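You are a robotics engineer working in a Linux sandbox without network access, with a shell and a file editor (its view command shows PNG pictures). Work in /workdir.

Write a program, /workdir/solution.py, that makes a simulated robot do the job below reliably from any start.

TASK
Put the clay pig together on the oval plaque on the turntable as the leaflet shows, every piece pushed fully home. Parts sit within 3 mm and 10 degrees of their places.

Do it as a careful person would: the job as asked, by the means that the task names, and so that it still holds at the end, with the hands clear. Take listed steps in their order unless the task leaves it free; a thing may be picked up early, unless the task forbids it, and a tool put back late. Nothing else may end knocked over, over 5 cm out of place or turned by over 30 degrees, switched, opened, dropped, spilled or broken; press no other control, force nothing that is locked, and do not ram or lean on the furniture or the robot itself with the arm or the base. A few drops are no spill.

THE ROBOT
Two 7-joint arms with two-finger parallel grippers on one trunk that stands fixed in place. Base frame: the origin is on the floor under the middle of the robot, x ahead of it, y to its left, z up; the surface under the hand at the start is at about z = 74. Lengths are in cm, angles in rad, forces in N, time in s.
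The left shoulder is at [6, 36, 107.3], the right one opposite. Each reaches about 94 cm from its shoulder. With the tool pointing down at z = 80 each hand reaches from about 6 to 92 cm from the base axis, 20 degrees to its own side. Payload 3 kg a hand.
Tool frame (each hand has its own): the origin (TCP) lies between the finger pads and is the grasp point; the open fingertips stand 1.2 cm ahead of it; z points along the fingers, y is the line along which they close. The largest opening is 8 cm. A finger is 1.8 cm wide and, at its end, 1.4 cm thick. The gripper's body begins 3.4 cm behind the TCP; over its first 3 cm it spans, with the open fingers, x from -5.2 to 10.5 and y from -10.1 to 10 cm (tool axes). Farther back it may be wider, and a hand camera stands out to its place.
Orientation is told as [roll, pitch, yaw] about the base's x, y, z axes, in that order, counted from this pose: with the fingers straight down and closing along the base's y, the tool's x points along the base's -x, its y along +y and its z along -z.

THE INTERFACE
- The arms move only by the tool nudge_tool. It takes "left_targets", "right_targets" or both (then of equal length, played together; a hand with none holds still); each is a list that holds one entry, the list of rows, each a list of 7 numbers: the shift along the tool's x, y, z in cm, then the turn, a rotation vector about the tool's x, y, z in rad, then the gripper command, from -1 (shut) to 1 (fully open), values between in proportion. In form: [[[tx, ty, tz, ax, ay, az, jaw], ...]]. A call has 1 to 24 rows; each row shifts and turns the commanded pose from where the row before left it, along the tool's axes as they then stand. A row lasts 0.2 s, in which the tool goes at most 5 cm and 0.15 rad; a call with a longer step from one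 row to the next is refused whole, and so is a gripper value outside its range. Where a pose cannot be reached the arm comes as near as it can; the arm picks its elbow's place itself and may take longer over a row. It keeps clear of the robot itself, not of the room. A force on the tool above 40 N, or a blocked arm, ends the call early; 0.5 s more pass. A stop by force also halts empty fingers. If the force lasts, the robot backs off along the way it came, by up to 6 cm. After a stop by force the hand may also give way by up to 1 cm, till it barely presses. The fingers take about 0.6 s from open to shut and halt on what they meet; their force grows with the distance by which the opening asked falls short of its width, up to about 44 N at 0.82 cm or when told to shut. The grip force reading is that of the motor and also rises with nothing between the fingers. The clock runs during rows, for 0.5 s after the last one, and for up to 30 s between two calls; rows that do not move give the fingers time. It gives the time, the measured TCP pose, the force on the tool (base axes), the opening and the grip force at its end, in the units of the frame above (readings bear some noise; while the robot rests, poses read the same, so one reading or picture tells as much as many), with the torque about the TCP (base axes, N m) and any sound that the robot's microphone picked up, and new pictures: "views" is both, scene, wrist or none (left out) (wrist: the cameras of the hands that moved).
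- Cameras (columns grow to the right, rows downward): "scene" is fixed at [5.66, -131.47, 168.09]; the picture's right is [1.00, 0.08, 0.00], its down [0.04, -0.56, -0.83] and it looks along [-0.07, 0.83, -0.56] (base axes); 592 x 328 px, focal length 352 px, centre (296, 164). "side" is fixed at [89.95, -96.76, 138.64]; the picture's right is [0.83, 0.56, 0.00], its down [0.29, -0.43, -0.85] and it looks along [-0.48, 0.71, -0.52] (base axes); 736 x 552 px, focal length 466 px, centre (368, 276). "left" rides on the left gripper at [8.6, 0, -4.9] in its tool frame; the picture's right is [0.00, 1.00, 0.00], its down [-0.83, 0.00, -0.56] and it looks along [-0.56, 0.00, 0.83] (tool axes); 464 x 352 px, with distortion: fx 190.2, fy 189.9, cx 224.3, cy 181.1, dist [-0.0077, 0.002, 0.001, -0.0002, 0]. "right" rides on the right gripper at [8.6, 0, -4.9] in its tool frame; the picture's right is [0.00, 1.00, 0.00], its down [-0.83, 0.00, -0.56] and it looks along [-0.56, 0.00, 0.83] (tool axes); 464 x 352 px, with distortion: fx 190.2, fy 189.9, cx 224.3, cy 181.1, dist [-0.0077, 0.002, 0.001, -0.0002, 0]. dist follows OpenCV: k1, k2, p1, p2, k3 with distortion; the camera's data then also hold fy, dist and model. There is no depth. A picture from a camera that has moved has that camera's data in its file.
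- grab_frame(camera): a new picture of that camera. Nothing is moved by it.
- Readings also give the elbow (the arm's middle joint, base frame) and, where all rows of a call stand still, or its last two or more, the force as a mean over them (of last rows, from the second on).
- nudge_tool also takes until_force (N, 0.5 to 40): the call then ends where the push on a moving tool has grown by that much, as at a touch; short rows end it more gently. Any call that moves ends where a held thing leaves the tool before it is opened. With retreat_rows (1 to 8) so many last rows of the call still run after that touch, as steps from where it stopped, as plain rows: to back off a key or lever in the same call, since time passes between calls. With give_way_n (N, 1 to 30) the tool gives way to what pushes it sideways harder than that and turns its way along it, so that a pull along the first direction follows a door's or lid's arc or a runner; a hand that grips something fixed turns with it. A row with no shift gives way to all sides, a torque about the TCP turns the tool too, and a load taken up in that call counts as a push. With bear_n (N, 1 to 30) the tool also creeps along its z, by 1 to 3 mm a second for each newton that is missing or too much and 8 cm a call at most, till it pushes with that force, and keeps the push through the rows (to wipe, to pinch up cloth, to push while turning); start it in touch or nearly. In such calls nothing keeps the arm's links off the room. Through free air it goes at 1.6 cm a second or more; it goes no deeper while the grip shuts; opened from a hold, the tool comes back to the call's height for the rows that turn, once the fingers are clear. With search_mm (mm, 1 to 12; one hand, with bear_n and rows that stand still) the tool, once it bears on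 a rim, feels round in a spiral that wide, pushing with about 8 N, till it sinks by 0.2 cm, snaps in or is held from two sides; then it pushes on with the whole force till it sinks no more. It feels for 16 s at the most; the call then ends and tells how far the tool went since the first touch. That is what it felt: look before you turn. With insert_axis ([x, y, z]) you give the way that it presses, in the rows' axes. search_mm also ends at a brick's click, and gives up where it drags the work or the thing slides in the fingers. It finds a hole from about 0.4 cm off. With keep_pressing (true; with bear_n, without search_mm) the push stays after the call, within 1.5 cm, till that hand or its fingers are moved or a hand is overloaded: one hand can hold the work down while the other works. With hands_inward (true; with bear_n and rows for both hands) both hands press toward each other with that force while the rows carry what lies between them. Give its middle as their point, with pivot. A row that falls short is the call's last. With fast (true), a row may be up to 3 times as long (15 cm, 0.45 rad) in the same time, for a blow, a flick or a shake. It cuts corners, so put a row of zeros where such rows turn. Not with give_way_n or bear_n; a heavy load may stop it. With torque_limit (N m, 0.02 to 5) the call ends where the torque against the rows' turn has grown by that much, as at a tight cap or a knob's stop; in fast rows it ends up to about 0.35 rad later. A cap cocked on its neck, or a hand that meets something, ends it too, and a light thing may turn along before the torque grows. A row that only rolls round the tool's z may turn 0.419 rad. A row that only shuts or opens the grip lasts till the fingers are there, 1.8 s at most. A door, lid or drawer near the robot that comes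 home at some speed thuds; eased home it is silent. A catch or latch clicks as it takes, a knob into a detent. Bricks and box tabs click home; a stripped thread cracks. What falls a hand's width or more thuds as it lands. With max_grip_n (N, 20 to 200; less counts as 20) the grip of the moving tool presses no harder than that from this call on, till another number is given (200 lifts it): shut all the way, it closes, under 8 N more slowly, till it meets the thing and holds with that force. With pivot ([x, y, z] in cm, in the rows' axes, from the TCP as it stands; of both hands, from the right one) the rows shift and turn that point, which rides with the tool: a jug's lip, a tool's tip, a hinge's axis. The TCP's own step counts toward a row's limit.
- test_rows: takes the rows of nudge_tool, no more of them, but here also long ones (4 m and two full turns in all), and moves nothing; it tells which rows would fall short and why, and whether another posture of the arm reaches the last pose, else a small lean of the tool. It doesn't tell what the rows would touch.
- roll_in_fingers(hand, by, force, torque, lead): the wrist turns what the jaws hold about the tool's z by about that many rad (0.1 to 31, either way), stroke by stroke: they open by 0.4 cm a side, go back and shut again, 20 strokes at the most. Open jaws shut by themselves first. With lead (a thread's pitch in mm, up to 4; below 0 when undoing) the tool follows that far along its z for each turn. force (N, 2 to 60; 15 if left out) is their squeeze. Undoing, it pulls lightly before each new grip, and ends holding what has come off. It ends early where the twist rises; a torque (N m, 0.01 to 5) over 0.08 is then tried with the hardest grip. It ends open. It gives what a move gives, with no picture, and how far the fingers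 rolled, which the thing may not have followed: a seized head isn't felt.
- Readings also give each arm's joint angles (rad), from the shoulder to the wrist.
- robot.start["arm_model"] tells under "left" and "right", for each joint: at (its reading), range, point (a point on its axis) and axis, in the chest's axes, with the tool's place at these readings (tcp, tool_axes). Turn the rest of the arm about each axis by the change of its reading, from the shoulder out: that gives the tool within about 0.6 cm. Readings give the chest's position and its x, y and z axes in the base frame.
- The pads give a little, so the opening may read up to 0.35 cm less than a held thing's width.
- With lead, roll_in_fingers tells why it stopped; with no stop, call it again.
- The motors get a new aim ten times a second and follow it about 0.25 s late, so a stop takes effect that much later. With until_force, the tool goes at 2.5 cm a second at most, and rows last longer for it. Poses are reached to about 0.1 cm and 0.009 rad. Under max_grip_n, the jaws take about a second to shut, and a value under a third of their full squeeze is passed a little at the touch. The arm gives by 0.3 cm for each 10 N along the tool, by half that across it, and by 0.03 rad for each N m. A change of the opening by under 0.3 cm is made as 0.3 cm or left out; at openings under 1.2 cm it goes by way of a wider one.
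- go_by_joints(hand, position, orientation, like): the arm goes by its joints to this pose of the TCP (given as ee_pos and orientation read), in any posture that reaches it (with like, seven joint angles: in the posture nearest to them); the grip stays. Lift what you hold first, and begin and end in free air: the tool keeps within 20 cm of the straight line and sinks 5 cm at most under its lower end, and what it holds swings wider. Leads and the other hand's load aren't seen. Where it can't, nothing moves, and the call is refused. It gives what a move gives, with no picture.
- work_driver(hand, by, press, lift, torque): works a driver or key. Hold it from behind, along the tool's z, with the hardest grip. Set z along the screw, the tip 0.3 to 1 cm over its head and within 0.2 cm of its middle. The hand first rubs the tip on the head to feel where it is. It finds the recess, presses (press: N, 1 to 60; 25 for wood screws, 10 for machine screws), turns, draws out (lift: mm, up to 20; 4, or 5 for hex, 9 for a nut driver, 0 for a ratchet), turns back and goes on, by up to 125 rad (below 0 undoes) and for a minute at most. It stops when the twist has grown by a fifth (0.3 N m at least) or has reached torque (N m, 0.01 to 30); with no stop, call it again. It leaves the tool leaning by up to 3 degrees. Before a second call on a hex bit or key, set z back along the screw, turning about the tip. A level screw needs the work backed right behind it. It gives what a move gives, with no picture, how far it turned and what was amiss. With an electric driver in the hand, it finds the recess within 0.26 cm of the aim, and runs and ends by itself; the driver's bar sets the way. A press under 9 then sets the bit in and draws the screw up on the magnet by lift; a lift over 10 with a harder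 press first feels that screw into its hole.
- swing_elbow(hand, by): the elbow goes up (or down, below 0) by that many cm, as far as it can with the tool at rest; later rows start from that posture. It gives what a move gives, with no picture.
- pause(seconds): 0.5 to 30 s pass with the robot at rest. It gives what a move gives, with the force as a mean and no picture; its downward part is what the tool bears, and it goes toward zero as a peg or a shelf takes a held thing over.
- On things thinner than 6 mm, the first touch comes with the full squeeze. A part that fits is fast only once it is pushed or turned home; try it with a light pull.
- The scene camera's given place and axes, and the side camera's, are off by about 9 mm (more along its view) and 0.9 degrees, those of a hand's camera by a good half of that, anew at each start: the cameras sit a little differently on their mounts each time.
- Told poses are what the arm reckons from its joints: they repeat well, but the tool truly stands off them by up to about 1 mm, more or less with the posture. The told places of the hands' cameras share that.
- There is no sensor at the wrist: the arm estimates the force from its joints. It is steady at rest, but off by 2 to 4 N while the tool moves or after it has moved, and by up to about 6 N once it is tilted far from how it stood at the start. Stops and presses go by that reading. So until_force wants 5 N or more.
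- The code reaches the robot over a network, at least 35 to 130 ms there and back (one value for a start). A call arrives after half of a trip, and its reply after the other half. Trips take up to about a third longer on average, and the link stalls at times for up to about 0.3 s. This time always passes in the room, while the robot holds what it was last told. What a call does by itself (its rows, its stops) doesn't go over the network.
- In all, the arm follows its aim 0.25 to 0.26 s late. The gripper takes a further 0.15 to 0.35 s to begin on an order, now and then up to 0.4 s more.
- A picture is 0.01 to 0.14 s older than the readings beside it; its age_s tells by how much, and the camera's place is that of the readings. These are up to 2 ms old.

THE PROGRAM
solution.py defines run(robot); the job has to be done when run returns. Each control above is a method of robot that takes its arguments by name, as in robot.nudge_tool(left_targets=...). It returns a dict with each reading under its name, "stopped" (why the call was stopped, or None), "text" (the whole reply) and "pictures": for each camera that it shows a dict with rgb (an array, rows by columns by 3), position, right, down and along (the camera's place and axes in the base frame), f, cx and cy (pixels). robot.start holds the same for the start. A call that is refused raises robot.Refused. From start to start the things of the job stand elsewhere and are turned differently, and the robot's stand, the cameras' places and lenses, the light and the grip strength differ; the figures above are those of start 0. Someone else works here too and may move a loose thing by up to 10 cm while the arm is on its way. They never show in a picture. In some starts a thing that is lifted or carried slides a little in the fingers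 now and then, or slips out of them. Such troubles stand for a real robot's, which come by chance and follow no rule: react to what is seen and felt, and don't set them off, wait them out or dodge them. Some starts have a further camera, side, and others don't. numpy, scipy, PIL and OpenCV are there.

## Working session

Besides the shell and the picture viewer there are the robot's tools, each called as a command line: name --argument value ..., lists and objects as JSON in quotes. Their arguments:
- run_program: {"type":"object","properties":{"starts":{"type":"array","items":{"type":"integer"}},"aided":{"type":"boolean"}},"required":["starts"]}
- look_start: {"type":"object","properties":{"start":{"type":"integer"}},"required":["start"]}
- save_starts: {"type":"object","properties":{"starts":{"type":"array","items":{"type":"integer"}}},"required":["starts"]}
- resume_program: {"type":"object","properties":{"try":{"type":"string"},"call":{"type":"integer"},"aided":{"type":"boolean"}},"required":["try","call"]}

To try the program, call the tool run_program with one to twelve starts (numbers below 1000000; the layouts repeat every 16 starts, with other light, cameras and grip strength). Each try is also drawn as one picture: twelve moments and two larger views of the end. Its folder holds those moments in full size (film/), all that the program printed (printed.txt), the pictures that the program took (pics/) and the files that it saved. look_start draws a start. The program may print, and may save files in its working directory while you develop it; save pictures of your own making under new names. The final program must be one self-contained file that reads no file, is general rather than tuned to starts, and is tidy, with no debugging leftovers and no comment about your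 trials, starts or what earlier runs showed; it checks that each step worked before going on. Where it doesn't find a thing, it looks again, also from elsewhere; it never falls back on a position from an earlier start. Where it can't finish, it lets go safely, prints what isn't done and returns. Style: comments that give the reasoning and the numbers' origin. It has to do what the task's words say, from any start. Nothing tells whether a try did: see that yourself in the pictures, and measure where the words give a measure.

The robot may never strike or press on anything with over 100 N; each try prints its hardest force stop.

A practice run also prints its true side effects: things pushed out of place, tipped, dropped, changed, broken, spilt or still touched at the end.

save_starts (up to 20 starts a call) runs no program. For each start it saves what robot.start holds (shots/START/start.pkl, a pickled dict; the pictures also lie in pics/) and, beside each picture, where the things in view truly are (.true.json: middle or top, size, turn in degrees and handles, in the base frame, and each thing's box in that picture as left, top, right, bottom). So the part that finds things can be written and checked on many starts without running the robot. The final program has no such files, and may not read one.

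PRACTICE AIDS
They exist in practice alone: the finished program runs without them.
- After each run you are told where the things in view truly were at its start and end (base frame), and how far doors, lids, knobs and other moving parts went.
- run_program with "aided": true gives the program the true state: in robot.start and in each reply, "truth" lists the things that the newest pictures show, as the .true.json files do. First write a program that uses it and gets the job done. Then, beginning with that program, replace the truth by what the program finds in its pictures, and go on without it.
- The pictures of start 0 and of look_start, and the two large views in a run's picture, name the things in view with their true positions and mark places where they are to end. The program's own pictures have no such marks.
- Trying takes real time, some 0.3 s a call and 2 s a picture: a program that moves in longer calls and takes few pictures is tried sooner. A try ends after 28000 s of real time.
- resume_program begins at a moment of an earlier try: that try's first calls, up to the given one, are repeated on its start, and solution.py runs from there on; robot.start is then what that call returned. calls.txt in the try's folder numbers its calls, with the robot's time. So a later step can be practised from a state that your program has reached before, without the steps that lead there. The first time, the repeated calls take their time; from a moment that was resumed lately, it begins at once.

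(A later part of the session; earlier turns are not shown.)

```bash
cd /workdir && cat src/n_work.py
```

```text
# ----------------------------------------------------------------------------------------------
# Handling the parts
# ----------------------------------------------------------------------------------------------
TOUCH = 8                   # N: twice what the force reading may be off while the tool moves
STEADY_MOUNTS = belief(0.08, 0.003)     # what is left after calibration: the arms' own 1 mm
ON_THE_PLATE = belief((0.5, 0.5, 0.002), (0.0005, 0.0005, 0.05))
SLIDES = [(x, 0, z, 0, a * DEG, 0) for x, z, a in ((0, 0.5, 0), (0.5, 0, 0), (-0.5, 0, 0), (0, -0.5, 0),
                                                   (0, 0, 20), (0, 0, -20))]
HOME = 0.06                 # a part that stands off its seat by less needs no further push
SAG = 7 * DEG               # of a part whose dowel sits sideways in its hole, which is 0.6 mm wider
TRIES = 30                  # moves and looks that one step may take


def roll_of(T):
    return np.arctan2(T[1, 0] - T[0, 1], T[0, 0] + T[1, 1])


def turned_like(goal, part):
    """The goal, turned about its axis as near to the part's pose as the part's symmetry allows."""
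    roll, turns = roll_of(inverse(goal) @ part.T), KINDS[part.kind].turns
    return goal @ pose(about(2, np.round(roll * turns / (2 * np.pi)) * 2 * np.pi / turns if turns else roll))


def is_upright(goal):
    return goal[2, 2] > 0.98


class Job(Lookout):
    def __init__(self, rig):
        super().__init__(rig)
        self.seated = {}            # the part on each finished step's seat
        self.inspected = []         # the loose parts that have been looked at closely
        self.lost_near = None       # where a part has to be looked for
        self.pig_moved = False
        self.regrip = False         # the held part has to be put down and taken anew
        self.slid = False           # the turntable has been slid aside for a part that still lies there

    def host(self, index):
        return next(thing for thing in [self.room.plaque] + self.room.built if thing.kind == STEPS[index][1])

    def goal(self, index):
        return self.host(index).T @ STEPS[index][2]

    def holder(self):
        return next((hand for hand in HANDS if self.rig.load[hand]), None)

    def held(self, hand):
        """The hand's load where it now is."""
        load = self.rig.load[hand]
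        return thing_at(load.kind, self.rig.tool(hand) @ load.T)

    def loads(self):
        return [self.held(hand) for hand in HANDS if self.rig.load[hand]]

    # Picking up and putting down

    def fetch(self, plan):
        """Picks a loose part up, and finds how it lies in the fingers."""
        rig, hand, part, reach = self.rig, plan.hand, plan.part, plan.pick
        rig.park(other(hand))
        rig.jaws(hand, reach.opening)
        rig.approach(hand, reach)
        grip, seen = inverse(part.T) @ reach.T, part.T
        self.confirm(part, [self.eyes.take(hand)])
        if np.linalg.norm(middle(part) - place(seen, part.solids[0].middle)) > 0.3:
            self.inspected = [thing for thing in self.inspected if thing is not part]
            raise Setback(f"the {part.kind} has moved a little")
        part.T = seen
        landed = rig.glide(hand, reach.T, pace=1, until_force=TOUCH)
        if landed:
            rig.jaws(hand, 0)
        self.room.loose.remove(part)
        if not landed or abs(rig.gap(hand) + 0.1 - plan.width) > 0.4:
            rig.jaws(hand, reach.opening)
            rig.glide(hand, reach.entry)
            raise Setback(f"the grip on the {part.kind} failed", middle(part))
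        # The fingers draw it to the middle between them, but leave it where it was along them.
        rig.load[hand] = thing_at(part.kind, inverse(rig.tool(hand)) @ part.T)
        rig.load[hand].T[1, 3] = inverse(grip)[1, 3]
        rig.glide(hand, reach.entry, pace=1.5)
        self.slid = False
        self.gauge_load(hand, [self.eyes.take(hand)], 0.1)

    def still_holds(self, hand):
        if self.rig.gap(hand) < 0.5:
            part, self.rig.load[hand] = self.held(hand), None
            raise Setback(f"the {part.kind} slipped out", middle(part))

    def gauge_load(self, hand, views, doubt):
        """Finds how the part lies in the fingers. Doubt scales how far it may be off from what is known;
        it is free to be far off only where that explains the pictures clearly better: then it has slid."""
        self.still_holds(hand)
        rig, part, slid = self.rig, self.held(hand), self.held(hand)
        axes, others = rig.tool(hand)[:3, :3], self.beside(part)
        share, _ = refit(part, views, others, belief((0.06, 0.03, 0.06), (0.015, 0.02, 0.03), axes) / doubt ** 2)
        if share < 0.65 and refit(slid, views, others, belief((0.15, 0.03, 0.15), (0.03, 0.1, 0.06), axes),
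                                  SLIDES @ np.kron(np.eye(2), axes).T)[0] > max(share + 0.15, 0.55):
            part = slid
        if doubt >= 1 and part.kind in ("trotter", "snout") and read_tokens(part, views, others):
            refit(part, views, others, belief(0.03, (0.01, 0.01, 0.1), part.T[:3, :3]))
        rig.load[hand].T = inverse(rig.tool(hand)) @ part.T

    def release(self, hand, away):
        """Opens the fingers, wider where there is room, and draws the hand back to that pose."""
        rig = self.rig
        room = self.room.clearance(blend(rig.tool(hand), away, np.linspace(0, 1, 5)), rig.gap(hand) + 2 * LET_GO)
        rig.jaws(hand, rig.gap(hand) + LET_GO * (2 if room.min() > 0.3 else 1))
        rig.load[hand], self.regrip = None, False
        rig.glide(hand, away, pace=1.5)

    def lay_down(self, hand, reach=None):
        """Puts the held part down on a free spot, and returns where."""
        rig, load = self.rig, self.rig.load[hand]
        if not reach:
            rot = tippings(load.kind, rig.tool(hand)[None], load.T[None], rig.gap(hand) + LET_GO)[0][0]
            reach = find_rest(rig, hand, self.held(hand), load.T, rot, rig.gap(hand) + LET_GO)
        if not reach:
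            raise Setback(f"there is no place for the {load.kind}")
        rig.approach(hand, reach)
        self.gauge_load(hand, [self.eyes.take(hand)], 0.1)
        part = self.held(hand)
        lowest = min(place(part.T, skin(part))[:, 2].min(), place(rig.tool(hand), gripper_skin(reach.opening))[:, 2].min())
        rig.glide(hand, shifted(rig.aim[hand], (self.room.floor(middle(part)) - lowest) * EZ), pace=1, until_force=TOUCH)
        spot = middle(self.held(hand))
        self.release(hand, reach.entry)
        return spot

    # Seating

    def gauge_seat(self, views, index):
        """Where the seat is. The plaque lies loose on a plate that spins, so it is fitted anew each time,
        with all that is on it; then body or head by itself, which has 3 degrees of play on the rod."""
        room, host, others = self.room, self.host(index), self.room.furniture() + self.loads()
        fit([room.plaque], views, others, [ON_THE_PLATE], (8, 4, 2), STEADY_MOUNTS, room.built)
        # Plaque, body and head fit nearly as well when turned; the apple and the rod stand out by colour.
        marks = [Thing("rod", room.plaque.solids[1:2], room.plaque.T)] if not room.built else room.built[1:2]
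        for thing in marks:
            yes, no = colour_votes(thing, views, others + [t for t in room.things() if t is not thing], room.meets_table)
            if no > max(1.5 * yes, 40):
                self.pig_moved = True
                raise Setback("the pig is not where it was")
        if host is room.plaque:
            return self.goal(index)
        seen = thing_at(host.kind, host.T)
        fit([seen], views, others + [thing for thing in room.things() if thing is not host],
            [belief(0.05, (0.01, 0.01, 0.03))], (3, 1.5))
        host.T = host.T @ pose(about(2, roll_of(inverse(host.T) @ seen.T)))
        return seen.T @ STEPS[index][2]

    def gauge(self, hand, index, watchers, doubt=0.4):
        """The cameras measure the held part against its seat. Returns the seat, turned as the part is
        where that makes no difference, and the part's pose in its frame."""
        self.still_holds(hand)
        views = [self.eyes.take(watcher) for watcher in watchers]
        goal = self.gauge_seat(views, index)
        self.gauge_load(hand, views, doubt)
        goal = turned_like(goal, self.held(hand))
        return goal, inverse(goal) @ self.held(hand).T

    def line_up(self, hand, index, watchers, goal, off, target):
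        """Brings the held part to the target pose, in its seat's frame. The arm stops up to 1 mm off its
        aim, so the aim moves by what is missing; of the last 2 mm only by most, as the joints stick and slip."""
        rig = self.rig
        for _ in range(4):
            share = 0.7 if np.linalg.norm((off - target)[:3, 3]) < 0.2 else 1
            rig.glide(hand, goal @ blend(off, target, [share])[0] @ inverse(goal @ off) @ rig.aim[hand], pace=0.6,
                      until_force=TOUCH)
            goal, off = self.gauge(hand, index, watchers)
            if np.linalg.norm((off - target)[:2, 3]) < 0.085 and turn_between(off, target) < 3 * DEG:
                break
        return goal, off

    def slide_on(self, hand, index, watchers, goal, off, height):
        """Moves the held part along its seat's axis to that height, and measures again."""
        rig = self.rig
        rig.glide(hand, shifted(rig.aim[hand], (height - off[2, 3]) * goal[:3, 2]), pace=0.5, until_force=TOUCH)
        return self.gauge(hand, index, watchers)

    def push_home(self, hand, index, watchers, goal, off):
        """Pushes till the part is home or gets no further. From the side, the pig gives way to less force
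        than the arm can feel, so there it goes by short steps and only the pictures tell."""
        stride = 10 if is_upright(goal) else 0.45
        height = KINDS[STEPS[index][0]].stroke - min(stride, 0.7)
        for _ in range(6):
            before = off[2, 3]
            goal, off = self.slide_on(hand, index, watchers, goal, off, height)
            if off[2, 3] < HOME or before - off[2, 3] < min(0.35 * (before - height), 0.5):
                break
            height = max(off[2, 3] - stride, -HOME)
        return goal, off

    def seat(self, hand, index, reach):
        """Puts the held part on its seat while the other hand looks on from the side."""
        rig, kind, views = self.rig, STEPS[index][0], []
        stroke = KINDS[kind].stroke
        rig.approach(hand, reach)
        self.still_holds(hand)
        points = place(self.goal(index), lathe([(0.3, 0.6), (stroke + 0.3, 0.6), (stroke + 1.5, 0.8)], sides=4))
        self.eyes.study(other(hand), points, views, np.array([19, 23, 28]) + stroke / 3, 18, most=1,
                        pitches=LOW_PITCHES, busy=reach.run[:-1])
        watchers = [hand] + [other(hand)] * len(views)
        goal, off = self.gauge(hand, index, watchers, 1)
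        if turn_between(off, np.eye(4)) > 12 * DEG or np.linalg.norm(off[:2, 3]) > 0.8:
            raise Setback(f"the {kind} has shifted in the fingers")
        # A miss is most likely along the sight of the hand's own camera, so further tries begin that way.
        # They also lean by 1.5 degrees, which frees a part that binds on the rod.
        sight = unit((place(inverse(goal) @ rig.tool(hand), self.eyes.mounts[hand][:3, 3]) - off[:3, 3]) * (1, 1, 0))
        for aside in (0 * sight, 0 * sight, sight, -sight, np.cross(EZ, sight), np.cross(sight, EZ)):
            target = pose(turn(1.5 * DEG * np.cross(EZ, aside)), 0.17 * aside + (stroke + 0.4) * EZ)
            goal, off = self.push_home(hand, index, watchers, *self.line_up(hand, index, watchers, goal, off, target))
            if off[2, 3] < 0.25 and np.linalg.norm(off[:2, 3]) < 0.5:
                return self.let_go(hand, index, watchers)
            goal, off = self.slide_on(hand, index, watchers, goal, off, stroke + 0.8)
        self.regrip = True
        raise Setback(f"the {kind} does not go home")

    def let_go(self, hand, index, watchers):
        rig, goal = self.rig, turned_like(self.goal(index), self.held(hand))
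        part, pivot = thing_at(STEPS[index][0], goal), place(goal, -DOWEL / 2 * EZ)
        if not is_upright(goal):
            part.T = pose(turn(SAG * unit(np.cross(EZ, goal[:3, 2]))), pivot) @ shifted(goal, -pivot)
        self.release(hand, shifted(rig.aim[hand], (KINDS[part.kind].stroke + STAND_OFF) * goal[:3, 2]))
        self.seated[index] = part
        self.room.built.append(part)
        views = [self.eyes.take(watcher) for watcher in watchers]
        rig.park(other(hand))
        self.check(index, views)

    def check(self, index, views):
        """Makes sure that a part has stayed on its seat; if need be by looks at where it hides the hole."""
        room, part, goal = self.room, self.seated[index], self.goal(index)
        for distances in ((), (14, 18), (18, 23)):
            if distances:
                more = self.look(place(goal, [0.3 * EZ]), distances, 14, [part], goal[None, :3, 2], most=1, pitches=LOW_PITCHES)
                fit([room.plaque], more, room.furniture(), [ON_THE_PLATE], (4, 2), riders=room.built)
                views = views + more
            yes, no = colour_votes(part, views, self.beside(part), room.meets_table)
            if yes > max(10, 2.5 * no):
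                return
        if no > max(yes, 12):
            room.built.remove(self.seated.pop(index))
            raise Setback(f"the {part.kind} is not on its seat", middle(part))

    # The turntable

    def view_pig(self, hand):
        views = []
        self.eyes.study(hand, place(self.room.plaque.T, lathe([(2, 7), (9, 3.5)], sides=6)), views, [24, 30], 14, most=3)
        return views

    def find_pig(self, hand):
        """Finds the turntable and the pig again after a push, in which the plate may have spun."""
        room, views = self.room, self.view_pig(hand)
        fit([room.turntable], views, [room.leaflet, room.plaque] + room.built, [belief((2, 2, 0.01), 0.001)], (12, 6, 3))
        for moves in ([(0, 0, 0, 0, 0, a * DEG) for a in range(10, 360, 10)],
                      grid([-1.2, 0, 1.2], [-1.2, 0, 1.2], [0], [0], [0], [0])):
            refit(room.plaque, views, room.furniture() + self.loads(), ON_THE_PLATE, moves, 0.6, room.built)
        self.pig_moved = False

    def push_turntable(self, by):
        rig, room = self.rig, self.room
        hand, reach = plan_push(rig, by) or (None, None)
        if not reach:
            raise Setback("the turntable cannot be pushed")
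        rig.park(other(hand))
        rig.jaws(hand, PUSH_OPENING)
        rig.approach(hand, reach)
        if rig.glide(hand, reach.T, pace=1, until_force=TOUCH):
            rig.glide(hand, shifted(reach.T, by + PUSH_PLAY * unit(by)), pace=0.4)
            room.slide_turntable(max((rig.tool(hand) - reach.T)[:3, 3] @ unit(by) - PUSH_PLAY, 0) * unit(by))
        back = shifted(rig.aim[hand], -PUSH_PLAY * unit(by))
        rig.glide(hand, back, shifted(back, 4 * EZ))
        self.pig_moved = True
        self.find_pig(hand)

    def make_room(self, index, parts):
        """None of the parts can go to the goal with one grip: moves one of them, or what is in the way."""
        rig, room = self.rig, self.room
        plan = next(filter(None, (plan_shift(rig, part, self.goal(index)) for part in parts)), None)
        if not plan:
            loose, room.loose = room.loose, parts[:1]
            hemmed_in, room.loose = plan_shift(rig, parts[0]), loose
            if not hemmed_in:
                by = plan_slide(rig, parts[0])
                if by is None:
                    raise Setback(f"the {parts[0].kind} cannot be got at")
                self.slid = True
                return self.push_turntable(by)
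            near = sorted(loose, key=lambda thing: np.linalg.norm(middle(thing) - middle(parts[0])))[1:4]
            plan = next(filter(None, (plan_shift(rig, thing) for thing in near)), None)
            if not plan:
                raise Setback(f"the {parts[0].kind} is hemmed in")
        self.fetch(plan)
        self.search(self.lay_down(plan.hand, plan.seat), 4)

    # The whole job

    def advance(self, index):
        """Does the next thing that the step needs; after the last step, index is None."""
        rig, room, hand = self.rig, self.room, self.holder()
        if self.pig_moved:
            return self.find_pig(other(hand) if hand else HANDS[0])
        if self.lost_near is not None:
            near, self.lost_near = self.lost_near, None
            return self.search(near, 11)
        if hand:
            wanted = index is not None and rig.load[hand].kind == STEPS[index][0] and not self.regrip
            reach = wanted and plan_seat(rig, hand, self.goal(index))
            return self.seat(hand, index, reach) if reach else self.search(self.lay_down(hand), 4)
        if not self.slid and np.linalg.norm(room.way_back()) > 2 and plan_push(rig, room.way_back()):
            return self.push_turntable(room.way_back())
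        if index is None:
            return self.look_over()
        parts = [part for part in room.loose if part.kind == STEPS[index][0]]
        if not parts:
            return self.find_parts(self.survey())
        for part in parts:
            if part not in self.inspected:
                self.inspect(part)
                self.inspected.append(part)
        plans = list(filter(None, (plan_move(rig, part, self.goal(index)) for part in parts)))
        if plans:
            return self.fetch(min(plans, key=lambda plan: plan.cost))
        self.make_room(index, parts)

    def look_over(self):
        """A last look at the whole pig from both sides. True if all is in its place."""
        views = []
        for hand in HANDS:
            self.rig.park(other(hand))
            views += self.view_pig(hand)
        fit([self.room.plaque], views, self.room.furniture(), [ON_THE_PLATE], (8, 4, 2), riders=self.room.built)
        for index, part in list(self.seated.items()):
            yes, no = colour_votes(part, views, self.beside(part), self.room.meets_table)
            if no > max(yes, 12):
                self.check(index, views)
        return True

    def undone(self):
        return [index for index in range(len(STEPS)) if index not in self.seated]

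    def work(self):
        self.find_furniture()
        views = self.eyes.first + self.survey()
        self.settle_furniture(views)
        self.find_parts(views)
        tries = collections.Counter()
        while True:
            index = min(self.undone(), default=None)
            tries[index] += 1
            if tries[index] > TRIES:
                return
            if tries[index] % 12 == 0:      # something has been taken for what it is not: begin afresh
                self.room.loose.clear()
            try:
                if self.advance(index) is True:
                    return
            except Setback as setback:
                print(f"Step {len(self.seated) + 1}: {setback}.")
                self.lost_near = setback.near if setback.near is not None else self.lost_near

    def finish(self):
        """Puts down what is still held and takes the hands clear."""
        for _ in range(3):
            with contextlib.suppress(Setback):
                if self.holder():
                    self.lay_down(self.holder())
                for hand in HANDS:
                    self.rig.park(hand)
                return
```

```bash
cd /workdir && cat src/g_rig.py src/f_room.py
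```

```text
# ----------------------------------------------------------------------------------------------
# Moving the arms
# ----------------------------------------------------------------------------------------------
MOST_ROWS, MOST_TURN = 24, 0.12     # of a call and of a row; the interface allows 0.15 rad
WIDEST = 8.0
PARKED = np.array([38.0, 33.0, 108.0])      # the left hand; the right one opposite
TUCKED = np.array([33.0, 56.0, 116.0])      # for when the other hand comes right across


class Setback(Exception):
    """A step did not go as planned; the job takes stock and tries again. Near is the place round
    which a part now has to be looked for."""

    def __init__(self, reason, near=None):
        super().__init__(reason)
        self.near = near


class NoWay(Setback):
    """The arm cannot get there; nothing has been touched."""


def other(hand):
    return HANDS[hand == "left"]


def hops(arm, a, b):
    """The move from posture a to b in pieces for which the robot has no cause to choose a way of its
    own: the tool leaves the straight line by half of what go_by_joints allows at the most."""
    at = arm.tool(np.linspace(a, b, 9))[:, :3, 3]
    if (np.abs(b - a).max() < 1.8 and np.linalg.norm(at - np.linspace(at[0], at[-1], 9), axis=1).max() < 10
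            and at[:, 2].min() > at[[0, -1], 2].min() - 2.5):
        return [b]
    return hops(arm, a, (a + b) / 2) + hops(arm, (a + b) / 2, b)


class Rig:
    """The two arms: their readings, their commanded poses and ways that touch nothing."""

    def __init__(self, robot):
        self.robot, self.read = robot, robot.start
        self.arms = {hand: Arm(hand, robot.start) for hand in HANDS}
        self.aim = {hand: self.tool(hand) for hand in HANDS}        # rows count from here
        self.opening = {hand: WIDEST for hand in HANDS}             # as last asked for
        self.load = {hand: None for hand in HANDS}                  # a thing, posed in the tool's frame
        self.trail = {hand: [] for hand in HANDS}                   # postures that lead back
        self.shunned = {hand: [] for hand in HANDS}                 # and those that could not be got to
        self.dice, self.room = np.random.default_rng(0), None

    def tool(self, hand):
        return pose(Rotation.from_euler("xyz", self.read[hand + "_orientation"]).as_matrix() @ TOOL_DOWN,
                    self.read[hand + "_ee_pos"])

    def joints(self, hand):
        return np.array(self.read[hand + "_joint angles"])

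    def gap(self, hand):
        return self.read[hand + "_finger_gap"]

    def force(self, hand):
        return np.array(self.read.get(hand + "_mean force", self.read[hand + "_force"]))

    def apart(self, hand, q, gap, other_q=None, other_gap=None):
        """For each of the postures q how far the arm stays from the other arm."""
        arm, second = self.arms[hand], self.arms[other(hand)]
        other_q = self.joints(other(hand)) if other_q is None else other_q
        other_gap = self.gap(other(hand)) if other_gap is None else other_gap
        mine, theirs = arm_balls(arm, q), arm_balls(second, other_q)
        to_tool, their_tool = inverse(arm.tool(q)), second.tool(other_q)
        return np.minimum.reduce([
            (np.linalg.norm(mine[:, :, None] - theirs, axis=-1) - BALL_RADII[:, None] - BALL_RADII).min((1, 2)),
            (outside_gripper(place(to_tool, theirs), gap) - BALL_RADII).min(1),
            (outside_gripper(place(inverse(their_tool), mine), other_gap) - BALL_RADII).min(1),
            outside_gripper(place(to_tool @ their_tool, gripper_skin(other_gap)), gap).min(1),
            outside_gripper(place(inverse(to_tool @ their_tool), gripper_skin(gap)), other_gap).min(1)])

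    def arm_clearance(self, hand, q):
        """How far the arm's links stay from the room and the trunk, and its forearm from its own gripper."""
        arm = self.arms[hand]
        balls, tools = arm_balls(arm, q), arm.tool(q)
        own = outside_gripper(place(inverse(tools), balls[:, :8]), WIDEST) - BALL_RADII[:8] + 1
        x, y, z = np.moveaxis(np.concatenate([balls[:, 6:], place(tools, PALM_SKIN[::9])], 1), -1, 0)
        trunk = np.maximum(np.hypot(x - arm.shoulder[0], np.abs(y) - abs(arm.shoulder[1])), z - arm.shoulder[2])
        trunk[:, :len(BALL_RADII) - 6] -= BALL_RADII[6:]
        mast = np.hypot(balls[..., 0] - MAST_X, balls[..., 1]) - BALL_RADII
        return np.minimum.reduce([self.room.ball_clearance(balls, BALL_RADII), own.min(1),
                                  trunk.min(1) - SHOULDER_RADIUS, mast.min(1) - MAST_RADIUS]
                                 + [20 * (np.abs(q - shunned).max(1) - 0.25) for shunned in self.shunned[hand]])

    def clearance(self, hand, q):
        """The same for arm, gripper and load. A load stays over the table, in case that it slips."""
        tools, load = self.arms[hand].tool(q), self.load[hand]
        out = [self.room.clearance(tools, self.gap(hand)), self.arm_clearance(hand, q) + 1,
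               self.apart(hand, q, self.gap(hand))]
        if load is not None:
            out += [self.room.ball_clearance(place(tools @ load.T, skin(load)[::5]), 0),
                    self.room.inside_table(tools[:, :3, 3]) / 3]
        return np.minimum.reduce(out)

    def postures(self, hand, T, near=None):
        """The postures for a tool pose in which the arm is clear of the room, best first."""
        arm = self.arms[hand]
        q = arm.postures(T)
        near = self.joints(hand) if near is None else near
        if not len(q):
            return q
        room = self.arm_clearance(hand, q)
        order = np.argsort(arm.awkwardness(q) + 0.04 * np.sum((q - near) ** 2, 1) + 0.6 * np.exp(-np.abs(room)))
        return q[order[room[order] > 0]]

    def way(self, hand, goal):
        """Postures on a free way to the goal, straight in the joints between them; None without one.
        The ways that are tried lead by poses drawn back from, or lifted over, the two ends, and by
        those that the arm came by."""
        arm, start = self.arms[hand], self.joints(hand)
        least = np.minimum(1.8, self.clearance(hand, np.array([start, goal])) - 0.25)

        def free(a, b):
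            travel = np.linalg.norm(np.diff(arm.tool(np.linspace(a, b, 9))[:, :3, 3], axis=0), axis=1).sum()
            q = np.linspace(a, b, int((travel + 14 * np.abs(b - a).max()) / 2.0) + 3)[1:-1]
            # Next to an end that is itself near to something, the way may be as near.
            need = np.minimum.reduce([low + 0.5 * np.abs(q - end).max(1) / 0.15 for low, end in zip(least, (start, goal))]
                                     + [np.full(len(q), 1.6)])
            return all(np.all(self.clearance(hand, q[i::4]) > need[i::4]) for i in range(min(4, len(q))))

        if free(start, goal):
            return [goal]
        nodes = [start, goal] + self.trail[hand][-4:]
        for end in (start, goal):
            T = arm.tool(end)
            for by in (8 * EZ - 4 * T[:3, 2], (108 - T[2, 3]) * EZ, 14 * EZ + 12 * arm.side * EY - 8 * EX):
                q = arm.postures(shifted(T, by))
                nodes += list(q[np.argsort(np.sum((q - end) ** 2, 1))[:1]])
        for roll in (start[6], goal[6]):
            nodes.append(np.r_[0, -0.35, 0, 2.25, 0, 1.2, roll])
        verdicts, worst = {(0, 1): False}, arm.awkwardness(np.array([start, goal])).max() + 1.5
        for _ in range(4):
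            cost = np.abs(np.array(nodes)[:, None] - nodes).max(-1) + 0.5
            while True:
                for (i, j), verdict in verdicts.items():
                    cost[i, j] = cost[j, i] = cost[i, j] if verdict else np.inf
                length, before = shortest_path(cost, indices=0, return_predecessors=True)
                if np.isinf(length[1]):
                    break
                chain = [1]
                while chain[0]:
                    chain.insert(0, before[chain[0]])
                for link in zip(chain, chain[1:]):
                    if link not in verdicts:
                        verdicts[link] = free(nodes[link[0]], nodes[link[1]])
                    if not verdicts[link]:
                        break
                else:
                    return [nodes[i] for i in chain[1:]]
            # No luck so far: some postures at random near those that are known.
            more = np.array(nodes)[self.dice.integers(len(nodes), size=80)] + self.dice.normal(0, 0.25, (80, 7))
            more = more[np.all((more > arm.low + JOINT_MARGIN) & (more < arm.high - JOINT_MARGIN), 1)
                        & (arm.awkwardness(more) < worst)]
            nodes += list(more[self.clearance(hand, more) > 1.8][:6]) if len(more) else []
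        return None

    def go(self, hand, T, q=None):
        """Takes the tool to the pose T by a free way, in the posture q or else the best one."""
        arm, choice = self.arms[hand], self.postures(hand, T) if q is None else q[None]
        choice = choice[self.apart(hand, choice, self.gap(hand)) > 0.5] if len(choice) else choice
        way = self.way(hand, choice[0]) if len(choice) else None
        if way is None:
            raise NoWay("there is no free way")
        for node in way:
            self.trail[hand].append(self.joints(hand))
            for hop in hops(arm, self.joints(hand), node):
                self.hop(hand, T if np.allclose(hop, way[-1]) else arm.tool(hop), hop)

    def approach(self, hand, reach):
        """Goes to where a planned reach begins. If that fails, the next plan will be another one."""
        second = other(hand)
        self.park(second)
        if self.apart(hand, reach.run, reach.opening).min() < 6:
            aside = min(TUCKED[1], self.room.centre[1] + WALL_Y - 14) if second == "left" else -TUCKED[1]
            self.go(second, pose(TOOL_DOWN, (TUCKED[0], aside, TUCKED[2])))
        try:
            self.go(hand, reach.entry, reach.q)
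        except NoWay:
            self.shunned[hand].append(reach.q)
            raise

    def park(self, hand, other_first=True):
        """Takes the hand up and back to its own side, out of the other one's way."""
        at, (x, y, z) = PARKED * [1, self.arms[hand].side, 1], self.tool(hand)[:3, 3]
        if x < at[0] + 1 and y / at[1] > 0.97 and z > at[2] - 1 and turn_between(self.tool(hand), TOOL_DOWN) < 0.1:
            return
        try:
            self.go(hand, pose(TOOL_DOWN, at))
        except NoWay:
            if not other_first or self.load[other(hand)]:
                raise
            self.park(other(hand), False)
            self.go(hand, pose(TOOL_DOWN, at))

    def hop(self, hand, T, q):
        angles = Rotation.from_matrix(T[:3, :3] @ TOOL_DOWN).as_euler("xyz")
        try:
            self.read = self.robot.go_by_joints(hand=hand, position=T[:3, 3].tolist(),
                                                orientation=angles.tolist(), like=q.tolist())
        except self.robot.Refused as refusal:
            self.shunned[hand].append(q)
            raise NoWay(f"the robot refused a move: {refusal}")
        self.aim[hand] = self.tool(hand) if self.read["stopped"] else T
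        if self.read["stopped"]:
            raise Setback(self.read["stopped"])

    def play(self, hand, rows, end, **options):
        """One call of rows, after which the commanded pose is end unless the call was stopped."""
        rows = np.c_[rows, np.full(len(rows), self.opening[hand] / 4 - 1)]
        self.read = self.robot.nudge_tool(**{hand + "_targets": [rows.tolist()]}, **options)
        self.aim[hand] = self.tool(hand) if self.read["stopped"] or "bear_n" in options else end
        return not self.read["stopped"]

    def glide(self, hand, *poses, pace=2.5, **options):
        """Straight moves through the poses, pace cm to a row. Tells whether they ran to their end."""
        run = [self.aim[hand]]
        for T in poses:
            count = max(np.linalg.norm(T[:3, 3] - run[-1][:3, 3]) / pace, turn_between(run[-1], T) / MOST_TURN)
            run += list(blend(run[-1], T, np.linspace(0, 1, int(count) + 2)[1:]))
        for i in range(0, len(run) - 1, MOST_ROWS):
            some = np.array(run[i:i + MOST_ROWS + 1])
            steps = inverse(some[:-1]) @ some[1:]
            if not self.play(hand, np.c_[steps[:, :3, 3], turn_vector(steps[:, :3, :3])], some[-1], **options):
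                return False
        return True

    def stand(self, hand, rows=1, **options):
        return self.play(hand, np.zeros((rows, 6)), self.aim[hand], **options)

    def jaws(self, hand, opening, **options):
        self.opening[hand] = float(np.clip(opening, 0, WIDEST))
        self.stand(hand, **options)


# ----------------------------------------------------------------------------------------------
# What the arms have to keep clear of
# ----------------------------------------------------------------------------------------------
TABLE_Z, BOARD_Z, BLOCK_Z, PLATE_Z = 74.0, 74.9, 76.7, 80.9
BOARD_HALF = np.array([16.0, 45.0])         # the ware board, with the turntable in its middle
PLATE_RADIUS, PLATE_THICKNESS, FOOT_RADIUS = 14.0, 1.2, 9.0
BLOCK_HALF = 8.5
BLOCK_HOLES = [(x, y) for x in (-6, 6) for y in (-6, 0, 6)] + [(0, 0)]
WALL_Y = 61.0                               # from the turntable's middle
LEAFLET_SIZE, LEAFLET_SLOPE = (42.0, 29.7), 60 * DEG    # an A3 sheet
TABLE_FRONT, TABLE_BACK, TABLE_END = -20.5, 36.0, -55.0     # the part of it that is in reach

# The origins lie in the middles of the plate's and the block's tops and of the leaflet's lower edge.
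# Solids of the colour "vague" only hide things: the turntable's foot and the leaflet's stand.
SHAPES["turntable"] = [Solid(lathe([(-PLATE_THICKNESS, PLATE_RADIUS), (0, PLATE_RADIUS)], sides=72), "white"),
                       Solid(lathe([(BOARD_Z - PLATE_Z, FOOT_RADIUS), (-PLATE_THICKNESS, FOOT_RADIUS)]), "vague")]
SHAPES["block"] = ([Solid(box((-BLOCK_HALF, -BLOCK_HALF, BOARD_Z - BLOCK_Z), (BLOCK_HALF, BLOCK_HALF, 0)), "wood")]
                   + [mark(pose(at=(x, y, 0)), HOLE_RADIUS) for x, y in BLOCK_HOLES])
SHAPES["leaflet"] = [Solid(box((0, y, low), (0.1, y + LEAFLET_SIZE[0] / 3, high)), "paper")
                     for y in LEAFLET_SIZE[0] * (np.arange(3) / 3 - 0.5)
                     for low, high in ((0, 10), (10, LEAFLET_SIZE[1]))]
SHAPES["leaflet"].append(Solid([(x, y * LEAFLET_SIZE[0], z) for y in (-0.5, 0.5)
                                for x, z in ((0.2, 0), (0.2, LEAFLET_SIZE[1]), (19, 11))], "vague"))

# Boxes (low and high corner) in the tool's frame; those of the palm have 3 mm to spare. A finger's
# y counts from its pad, and it thickens from 1.4 cm at the tip to 2.6 cm at the root.
FINGER = np.array([[(-0.9, 0, 0.2), (0.9, 1.6, 1.2)], [(-0.95, 0, -1.4), (0.95, 2.1, 0.2)],
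                   [(-1.1, 0, -3.4), (1.1, 2.7, -1.4)]], np.float32)
PALM = np.array([[(-2.4, -10.6, -5.5), (2.4, 10.6, -3.15)], [(-3.0, -10.6, -8), (3.0, 10.6, -5.5)],
                 [(-3.5, -10.6, -12.6), (3.5, 10.6, -8)], [(-5.5, -2.2, -9.8), (-2, 2.2, -4.2)],
                 [(6.9, -2.2, -8.9), (11.5, 2.2, -4.7)], [(3, -1.2, -10.6), (7.5, 1.2, -6.8)]], np.float32)
# Balls (x, y, z, radius) round the right arm, in the four frames of Arm.links. The left is its mirror image.
ARM_BALLS = [np.array(balls, float) for balls in (
    [(0, 5.5, 0, 6.3), (0, -5.5, 0, 6.3), (-6, 0, 5, 6.5), (-8.25, 0, 11, 6.2), (-8.25, 0, 17, 6)],
    [(0, 5, -17, 5), (0, 8, -11, 4), (0, 9, -6, 4), (0, 8.2, 0, 5.5), (0, 2, 0, 5.6)],
    [(-8.8, 0, -3.5, 5.2), (-8.8, 0, 2, 5.2), (-4, 0, 0, 5.8)],
    [(0, 0, -14, 4.6), (0, -6, -13, 3.0), (0, 6, -13, 3.0)])]
BALL_RADII = np.concatenate(ARM_BALLS)[:, 3] + 1.0
SHOULDER_RADIUS = 13.0                      # of the columns that carry the arms, at their widest
MAST_X, MAST_RADIUS = -17.0, 5.0            # the post between them
SHAPES["finger"] = [Solid(box(low - 0.1, high + 0.1), "vague") for low, high in FINGER]
SHAPES["gripper"] = [Solid(box(low, high), "vague") for low, high in PALM]
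SHAPES["palm"] = SHAPES["gripper"][:1]      # all that its own camera can see of it


def gripper_at(tool, gap, body="gripper"):
    return [thing_at(body, tool)] + [thing_at("finger", tool @ pose(about(2, a)) @ pose(at=gap / 2 * EY))
                                     for a in (0, np.pi)]


def box_skin(boxes, spacing):
    points = []
    for low, high in boxes:
        axes = [np.linspace(a, b, int((b - a) / spacing) + 2) for a, b in zip(low, high)]
        grid = np.stack(np.meshgrid(*axes), -1).reshape(-1, 3)
        points.append(grid[np.any(np.isclose(grid, low) | np.isclose(grid, high), 1)])
    return np.concatenate(points).astype(np.float32)


FINGER_SKIN, PALM_SKIN = box_skin(FINGER, 1.0), box_skin(PALM, 2.2)


def gripper_skin(gap):
    finger = FINGER_SKIN + np.float32([0, gap / 2, 0])
    return np.r_[finger, finger * np.float32([1, -1, 1]), PALM_SKIN]


def outside_box(x, y, z, low, high):
    """How far points lie outside a box, along the axis on which they are farthest out."""
    return np.maximum(np.maximum(np.maximum(low[0] - x, x - high[0]), np.maximum(low[1] - y, y - high[1])),
                      np.maximum(low[2] - z, z - high[2]))


def outside_gripper(points, gap, fingers=True):
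    """The same for the whole gripper, of points in the tool's frame."""
    x, y, z = points[..., 0], np.abs(points[..., 1]), points[..., 2]
    boxes = list(PALM) + list(FINGER + np.float32([0, gap / 2, 0])) * fingers
    return np.minimum.reduce([outside_box(x, y, z, *corners) for corners in boxes])


def arm_balls(arm, q):
    return np.concatenate([place(frame, balls[:, :3] * (1, arm.sign[0], 1))
                           for frame, balls in zip(arm.links(q), ARM_BALLS)], -2)


def skin(thing):
    """Points on the thing, in its own frame."""
    return np.concatenate([solid.skin for solid in thing.solids if solid.colour != "dark"])


def clearance_to(thing, tools, gap, fingers=True, enough=2.0):
    """For each tool pose how far the gripper stays from the thing, up to enough."""
    points, out = skin(thing), np.full(len(tools), enough)
    centre = (points.min(0) + points.max(0)) / 2
    local = (inverse(tools) @ thing.T).astype(np.float32)
    rough = outside_gripper(place(local, centre), gap, fingers) - np.linalg.norm(points - centre, axis=1).max()
    near = np.flatnonzero(rough < enough)
    for some in np.array_split(near, len(near) * len(points) // 100000 + 1) if len(near) else ():
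        out[some] = np.minimum(outside_gripper(place(local[some], points), gap, fingers).min(1), enough)
    return out


class Room:
    """The furniture and the kit."""

    def __init__(self, turntable, block, leaflet, plaque):
        self.turntable, self.block, self.leaflet, self.plaque = turntable, block, leaflet, plaque
        self.centre = turntable.T[:2, 3].copy()     # of the board: where the turntable stood at first
        self.built, self.loose = [], []

    def slide_turntable(self, by):
        carry([self.turntable, self.plaque] + self.built, shifted(self.turntable.T, by))

    def way_back(self):
        """From where the turntable is to where it stood at first."""
        return np.r_[self.centre - self.turntable.T[:2, 3], 0]

    def beyond_plate(self, points):
        """How far the points lie outside the plate's rim, seen from above."""
        x, y = np.float32(self.turntable.T[:2, 3])
        return np.hypot(points[..., 0] - x, points[..., 1] - y) - PLATE_RADIUS

    def furniture(self):
        return [self.turntable, self.block, self.leaflet]

    def things(self):
        return [self.plaque] + self.built + self.loose

    def floor(self, points, inset=0.0):
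        """The height of the top that lies under the points, of which each counts that much smaller."""
        flat = points[..., :2] - self.centre
        on_block = np.abs(place(inverse(self.block.T), points)[..., :2]).max(-1) < BLOCK_HALF - inset
        return np.where(on_block, BLOCK_Z, np.where(np.all(np.abs(flat) < BOARD_HALF - inset, -1), BOARD_Z, TABLE_Z))

    def inside_table(self, points):
        """How far the points lie within the table's outline, seen from above."""
        x, y = np.moveaxis(points[..., :2] - self.centre, -1, 0)
        return np.minimum.reduce([x - TABLE_FRONT, TABLE_BACK - x, y - TABLE_END, WALL_Y - y])

    def on_table(self, points):
        return self.inside_table(points) > 0

    def meets_table(self, eye, rays):
        return self.on_table(eye + rays * (TABLE_Z - eye[2]) / np.minimum(rays[:, 2:], -1e-3))

    def distance(self, points):
        """How far the points are from the furniture."""
        x, y, z = np.moveaxis(points, -1, 0)
        beyond = self.beyond_plate(points)
        half = LEAFLET_SIZE[0] / 2 + 0.5        # the leaflet and its stand, with 0.5 cm to spare
        boxes = [(np.eye(4), np.r_[self.centre - BOARD_HALF, 0], np.r_[self.centre + BOARD_HALF, BOARD_Z]),
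                 (self.block.T, (-BLOCK_HALF, -BLOCK_HALF, -9), (BLOCK_HALF, BLOCK_HALF, 0)),
                 (self.leaflet.T, (-0.5, -half, -1), (25, half, LEAFLET_SIZE[1] + 0.5))]
        return np.minimum.reduce(
            [z - TABLE_Z, np.float32(self.centre[1] + WALL_Y) - y,
             np.maximum(beyond - 0.2, np.abs(z - PLATE_Z + PLATE_THICKNESS / 2) - PLATE_THICKNESS / 2),
             np.maximum(beyond + PLATE_RADIUS - FOOT_RADIUS, z - PLATE_Z)]
            + [outside_box(*np.moveaxis(place(inverse(T).astype(np.float32), points), -1, 0),
                           np.float32(low), np.float32(high)) for T, low, high in boxes])

    def clearance(self, tools, gap, but=(), floor=-np.inf):
        """For each tool pose how far the gripper stays from everything; poses that fall under floor
        are not looked at further."""
        points, out = gripper_skin(gap), np.zeros(len(tools))
        for i in range(0, len(tools), 200):
            out[i:i + 200] = self.distance(place(tools[i:i + 200].astype(np.float32), points)).min(1)
        for thing in self.things():
            alive = out > floor
            if thing not in but and alive.any():
                out[alive] = np.minimum(out[alive], clearance_to(thing, tools[alive], gap))
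        return out

    def ball_clearance(self, centres, radii):
        """The same for sets of balls, of which the last axis but one runs through a set."""
        out = self.distance(centres)
        bounds = [place(thing.T, solid.points) for thing in self.things() for solid in thing.solids
                  if solid.colour != "dark"]
        if bounds:
            low, high = np.array([(p.min(0), p.max(0)) for p in bounds]).swapaxes(0, 1)
            beyond = np.maximum(np.maximum(low - centres[..., None, :], centres[..., None, :] - high), 0)
            out = np.minimum(out, np.linalg.norm(beyond, axis=-1).min(-1))
        return (out - radii).min(-1)
```

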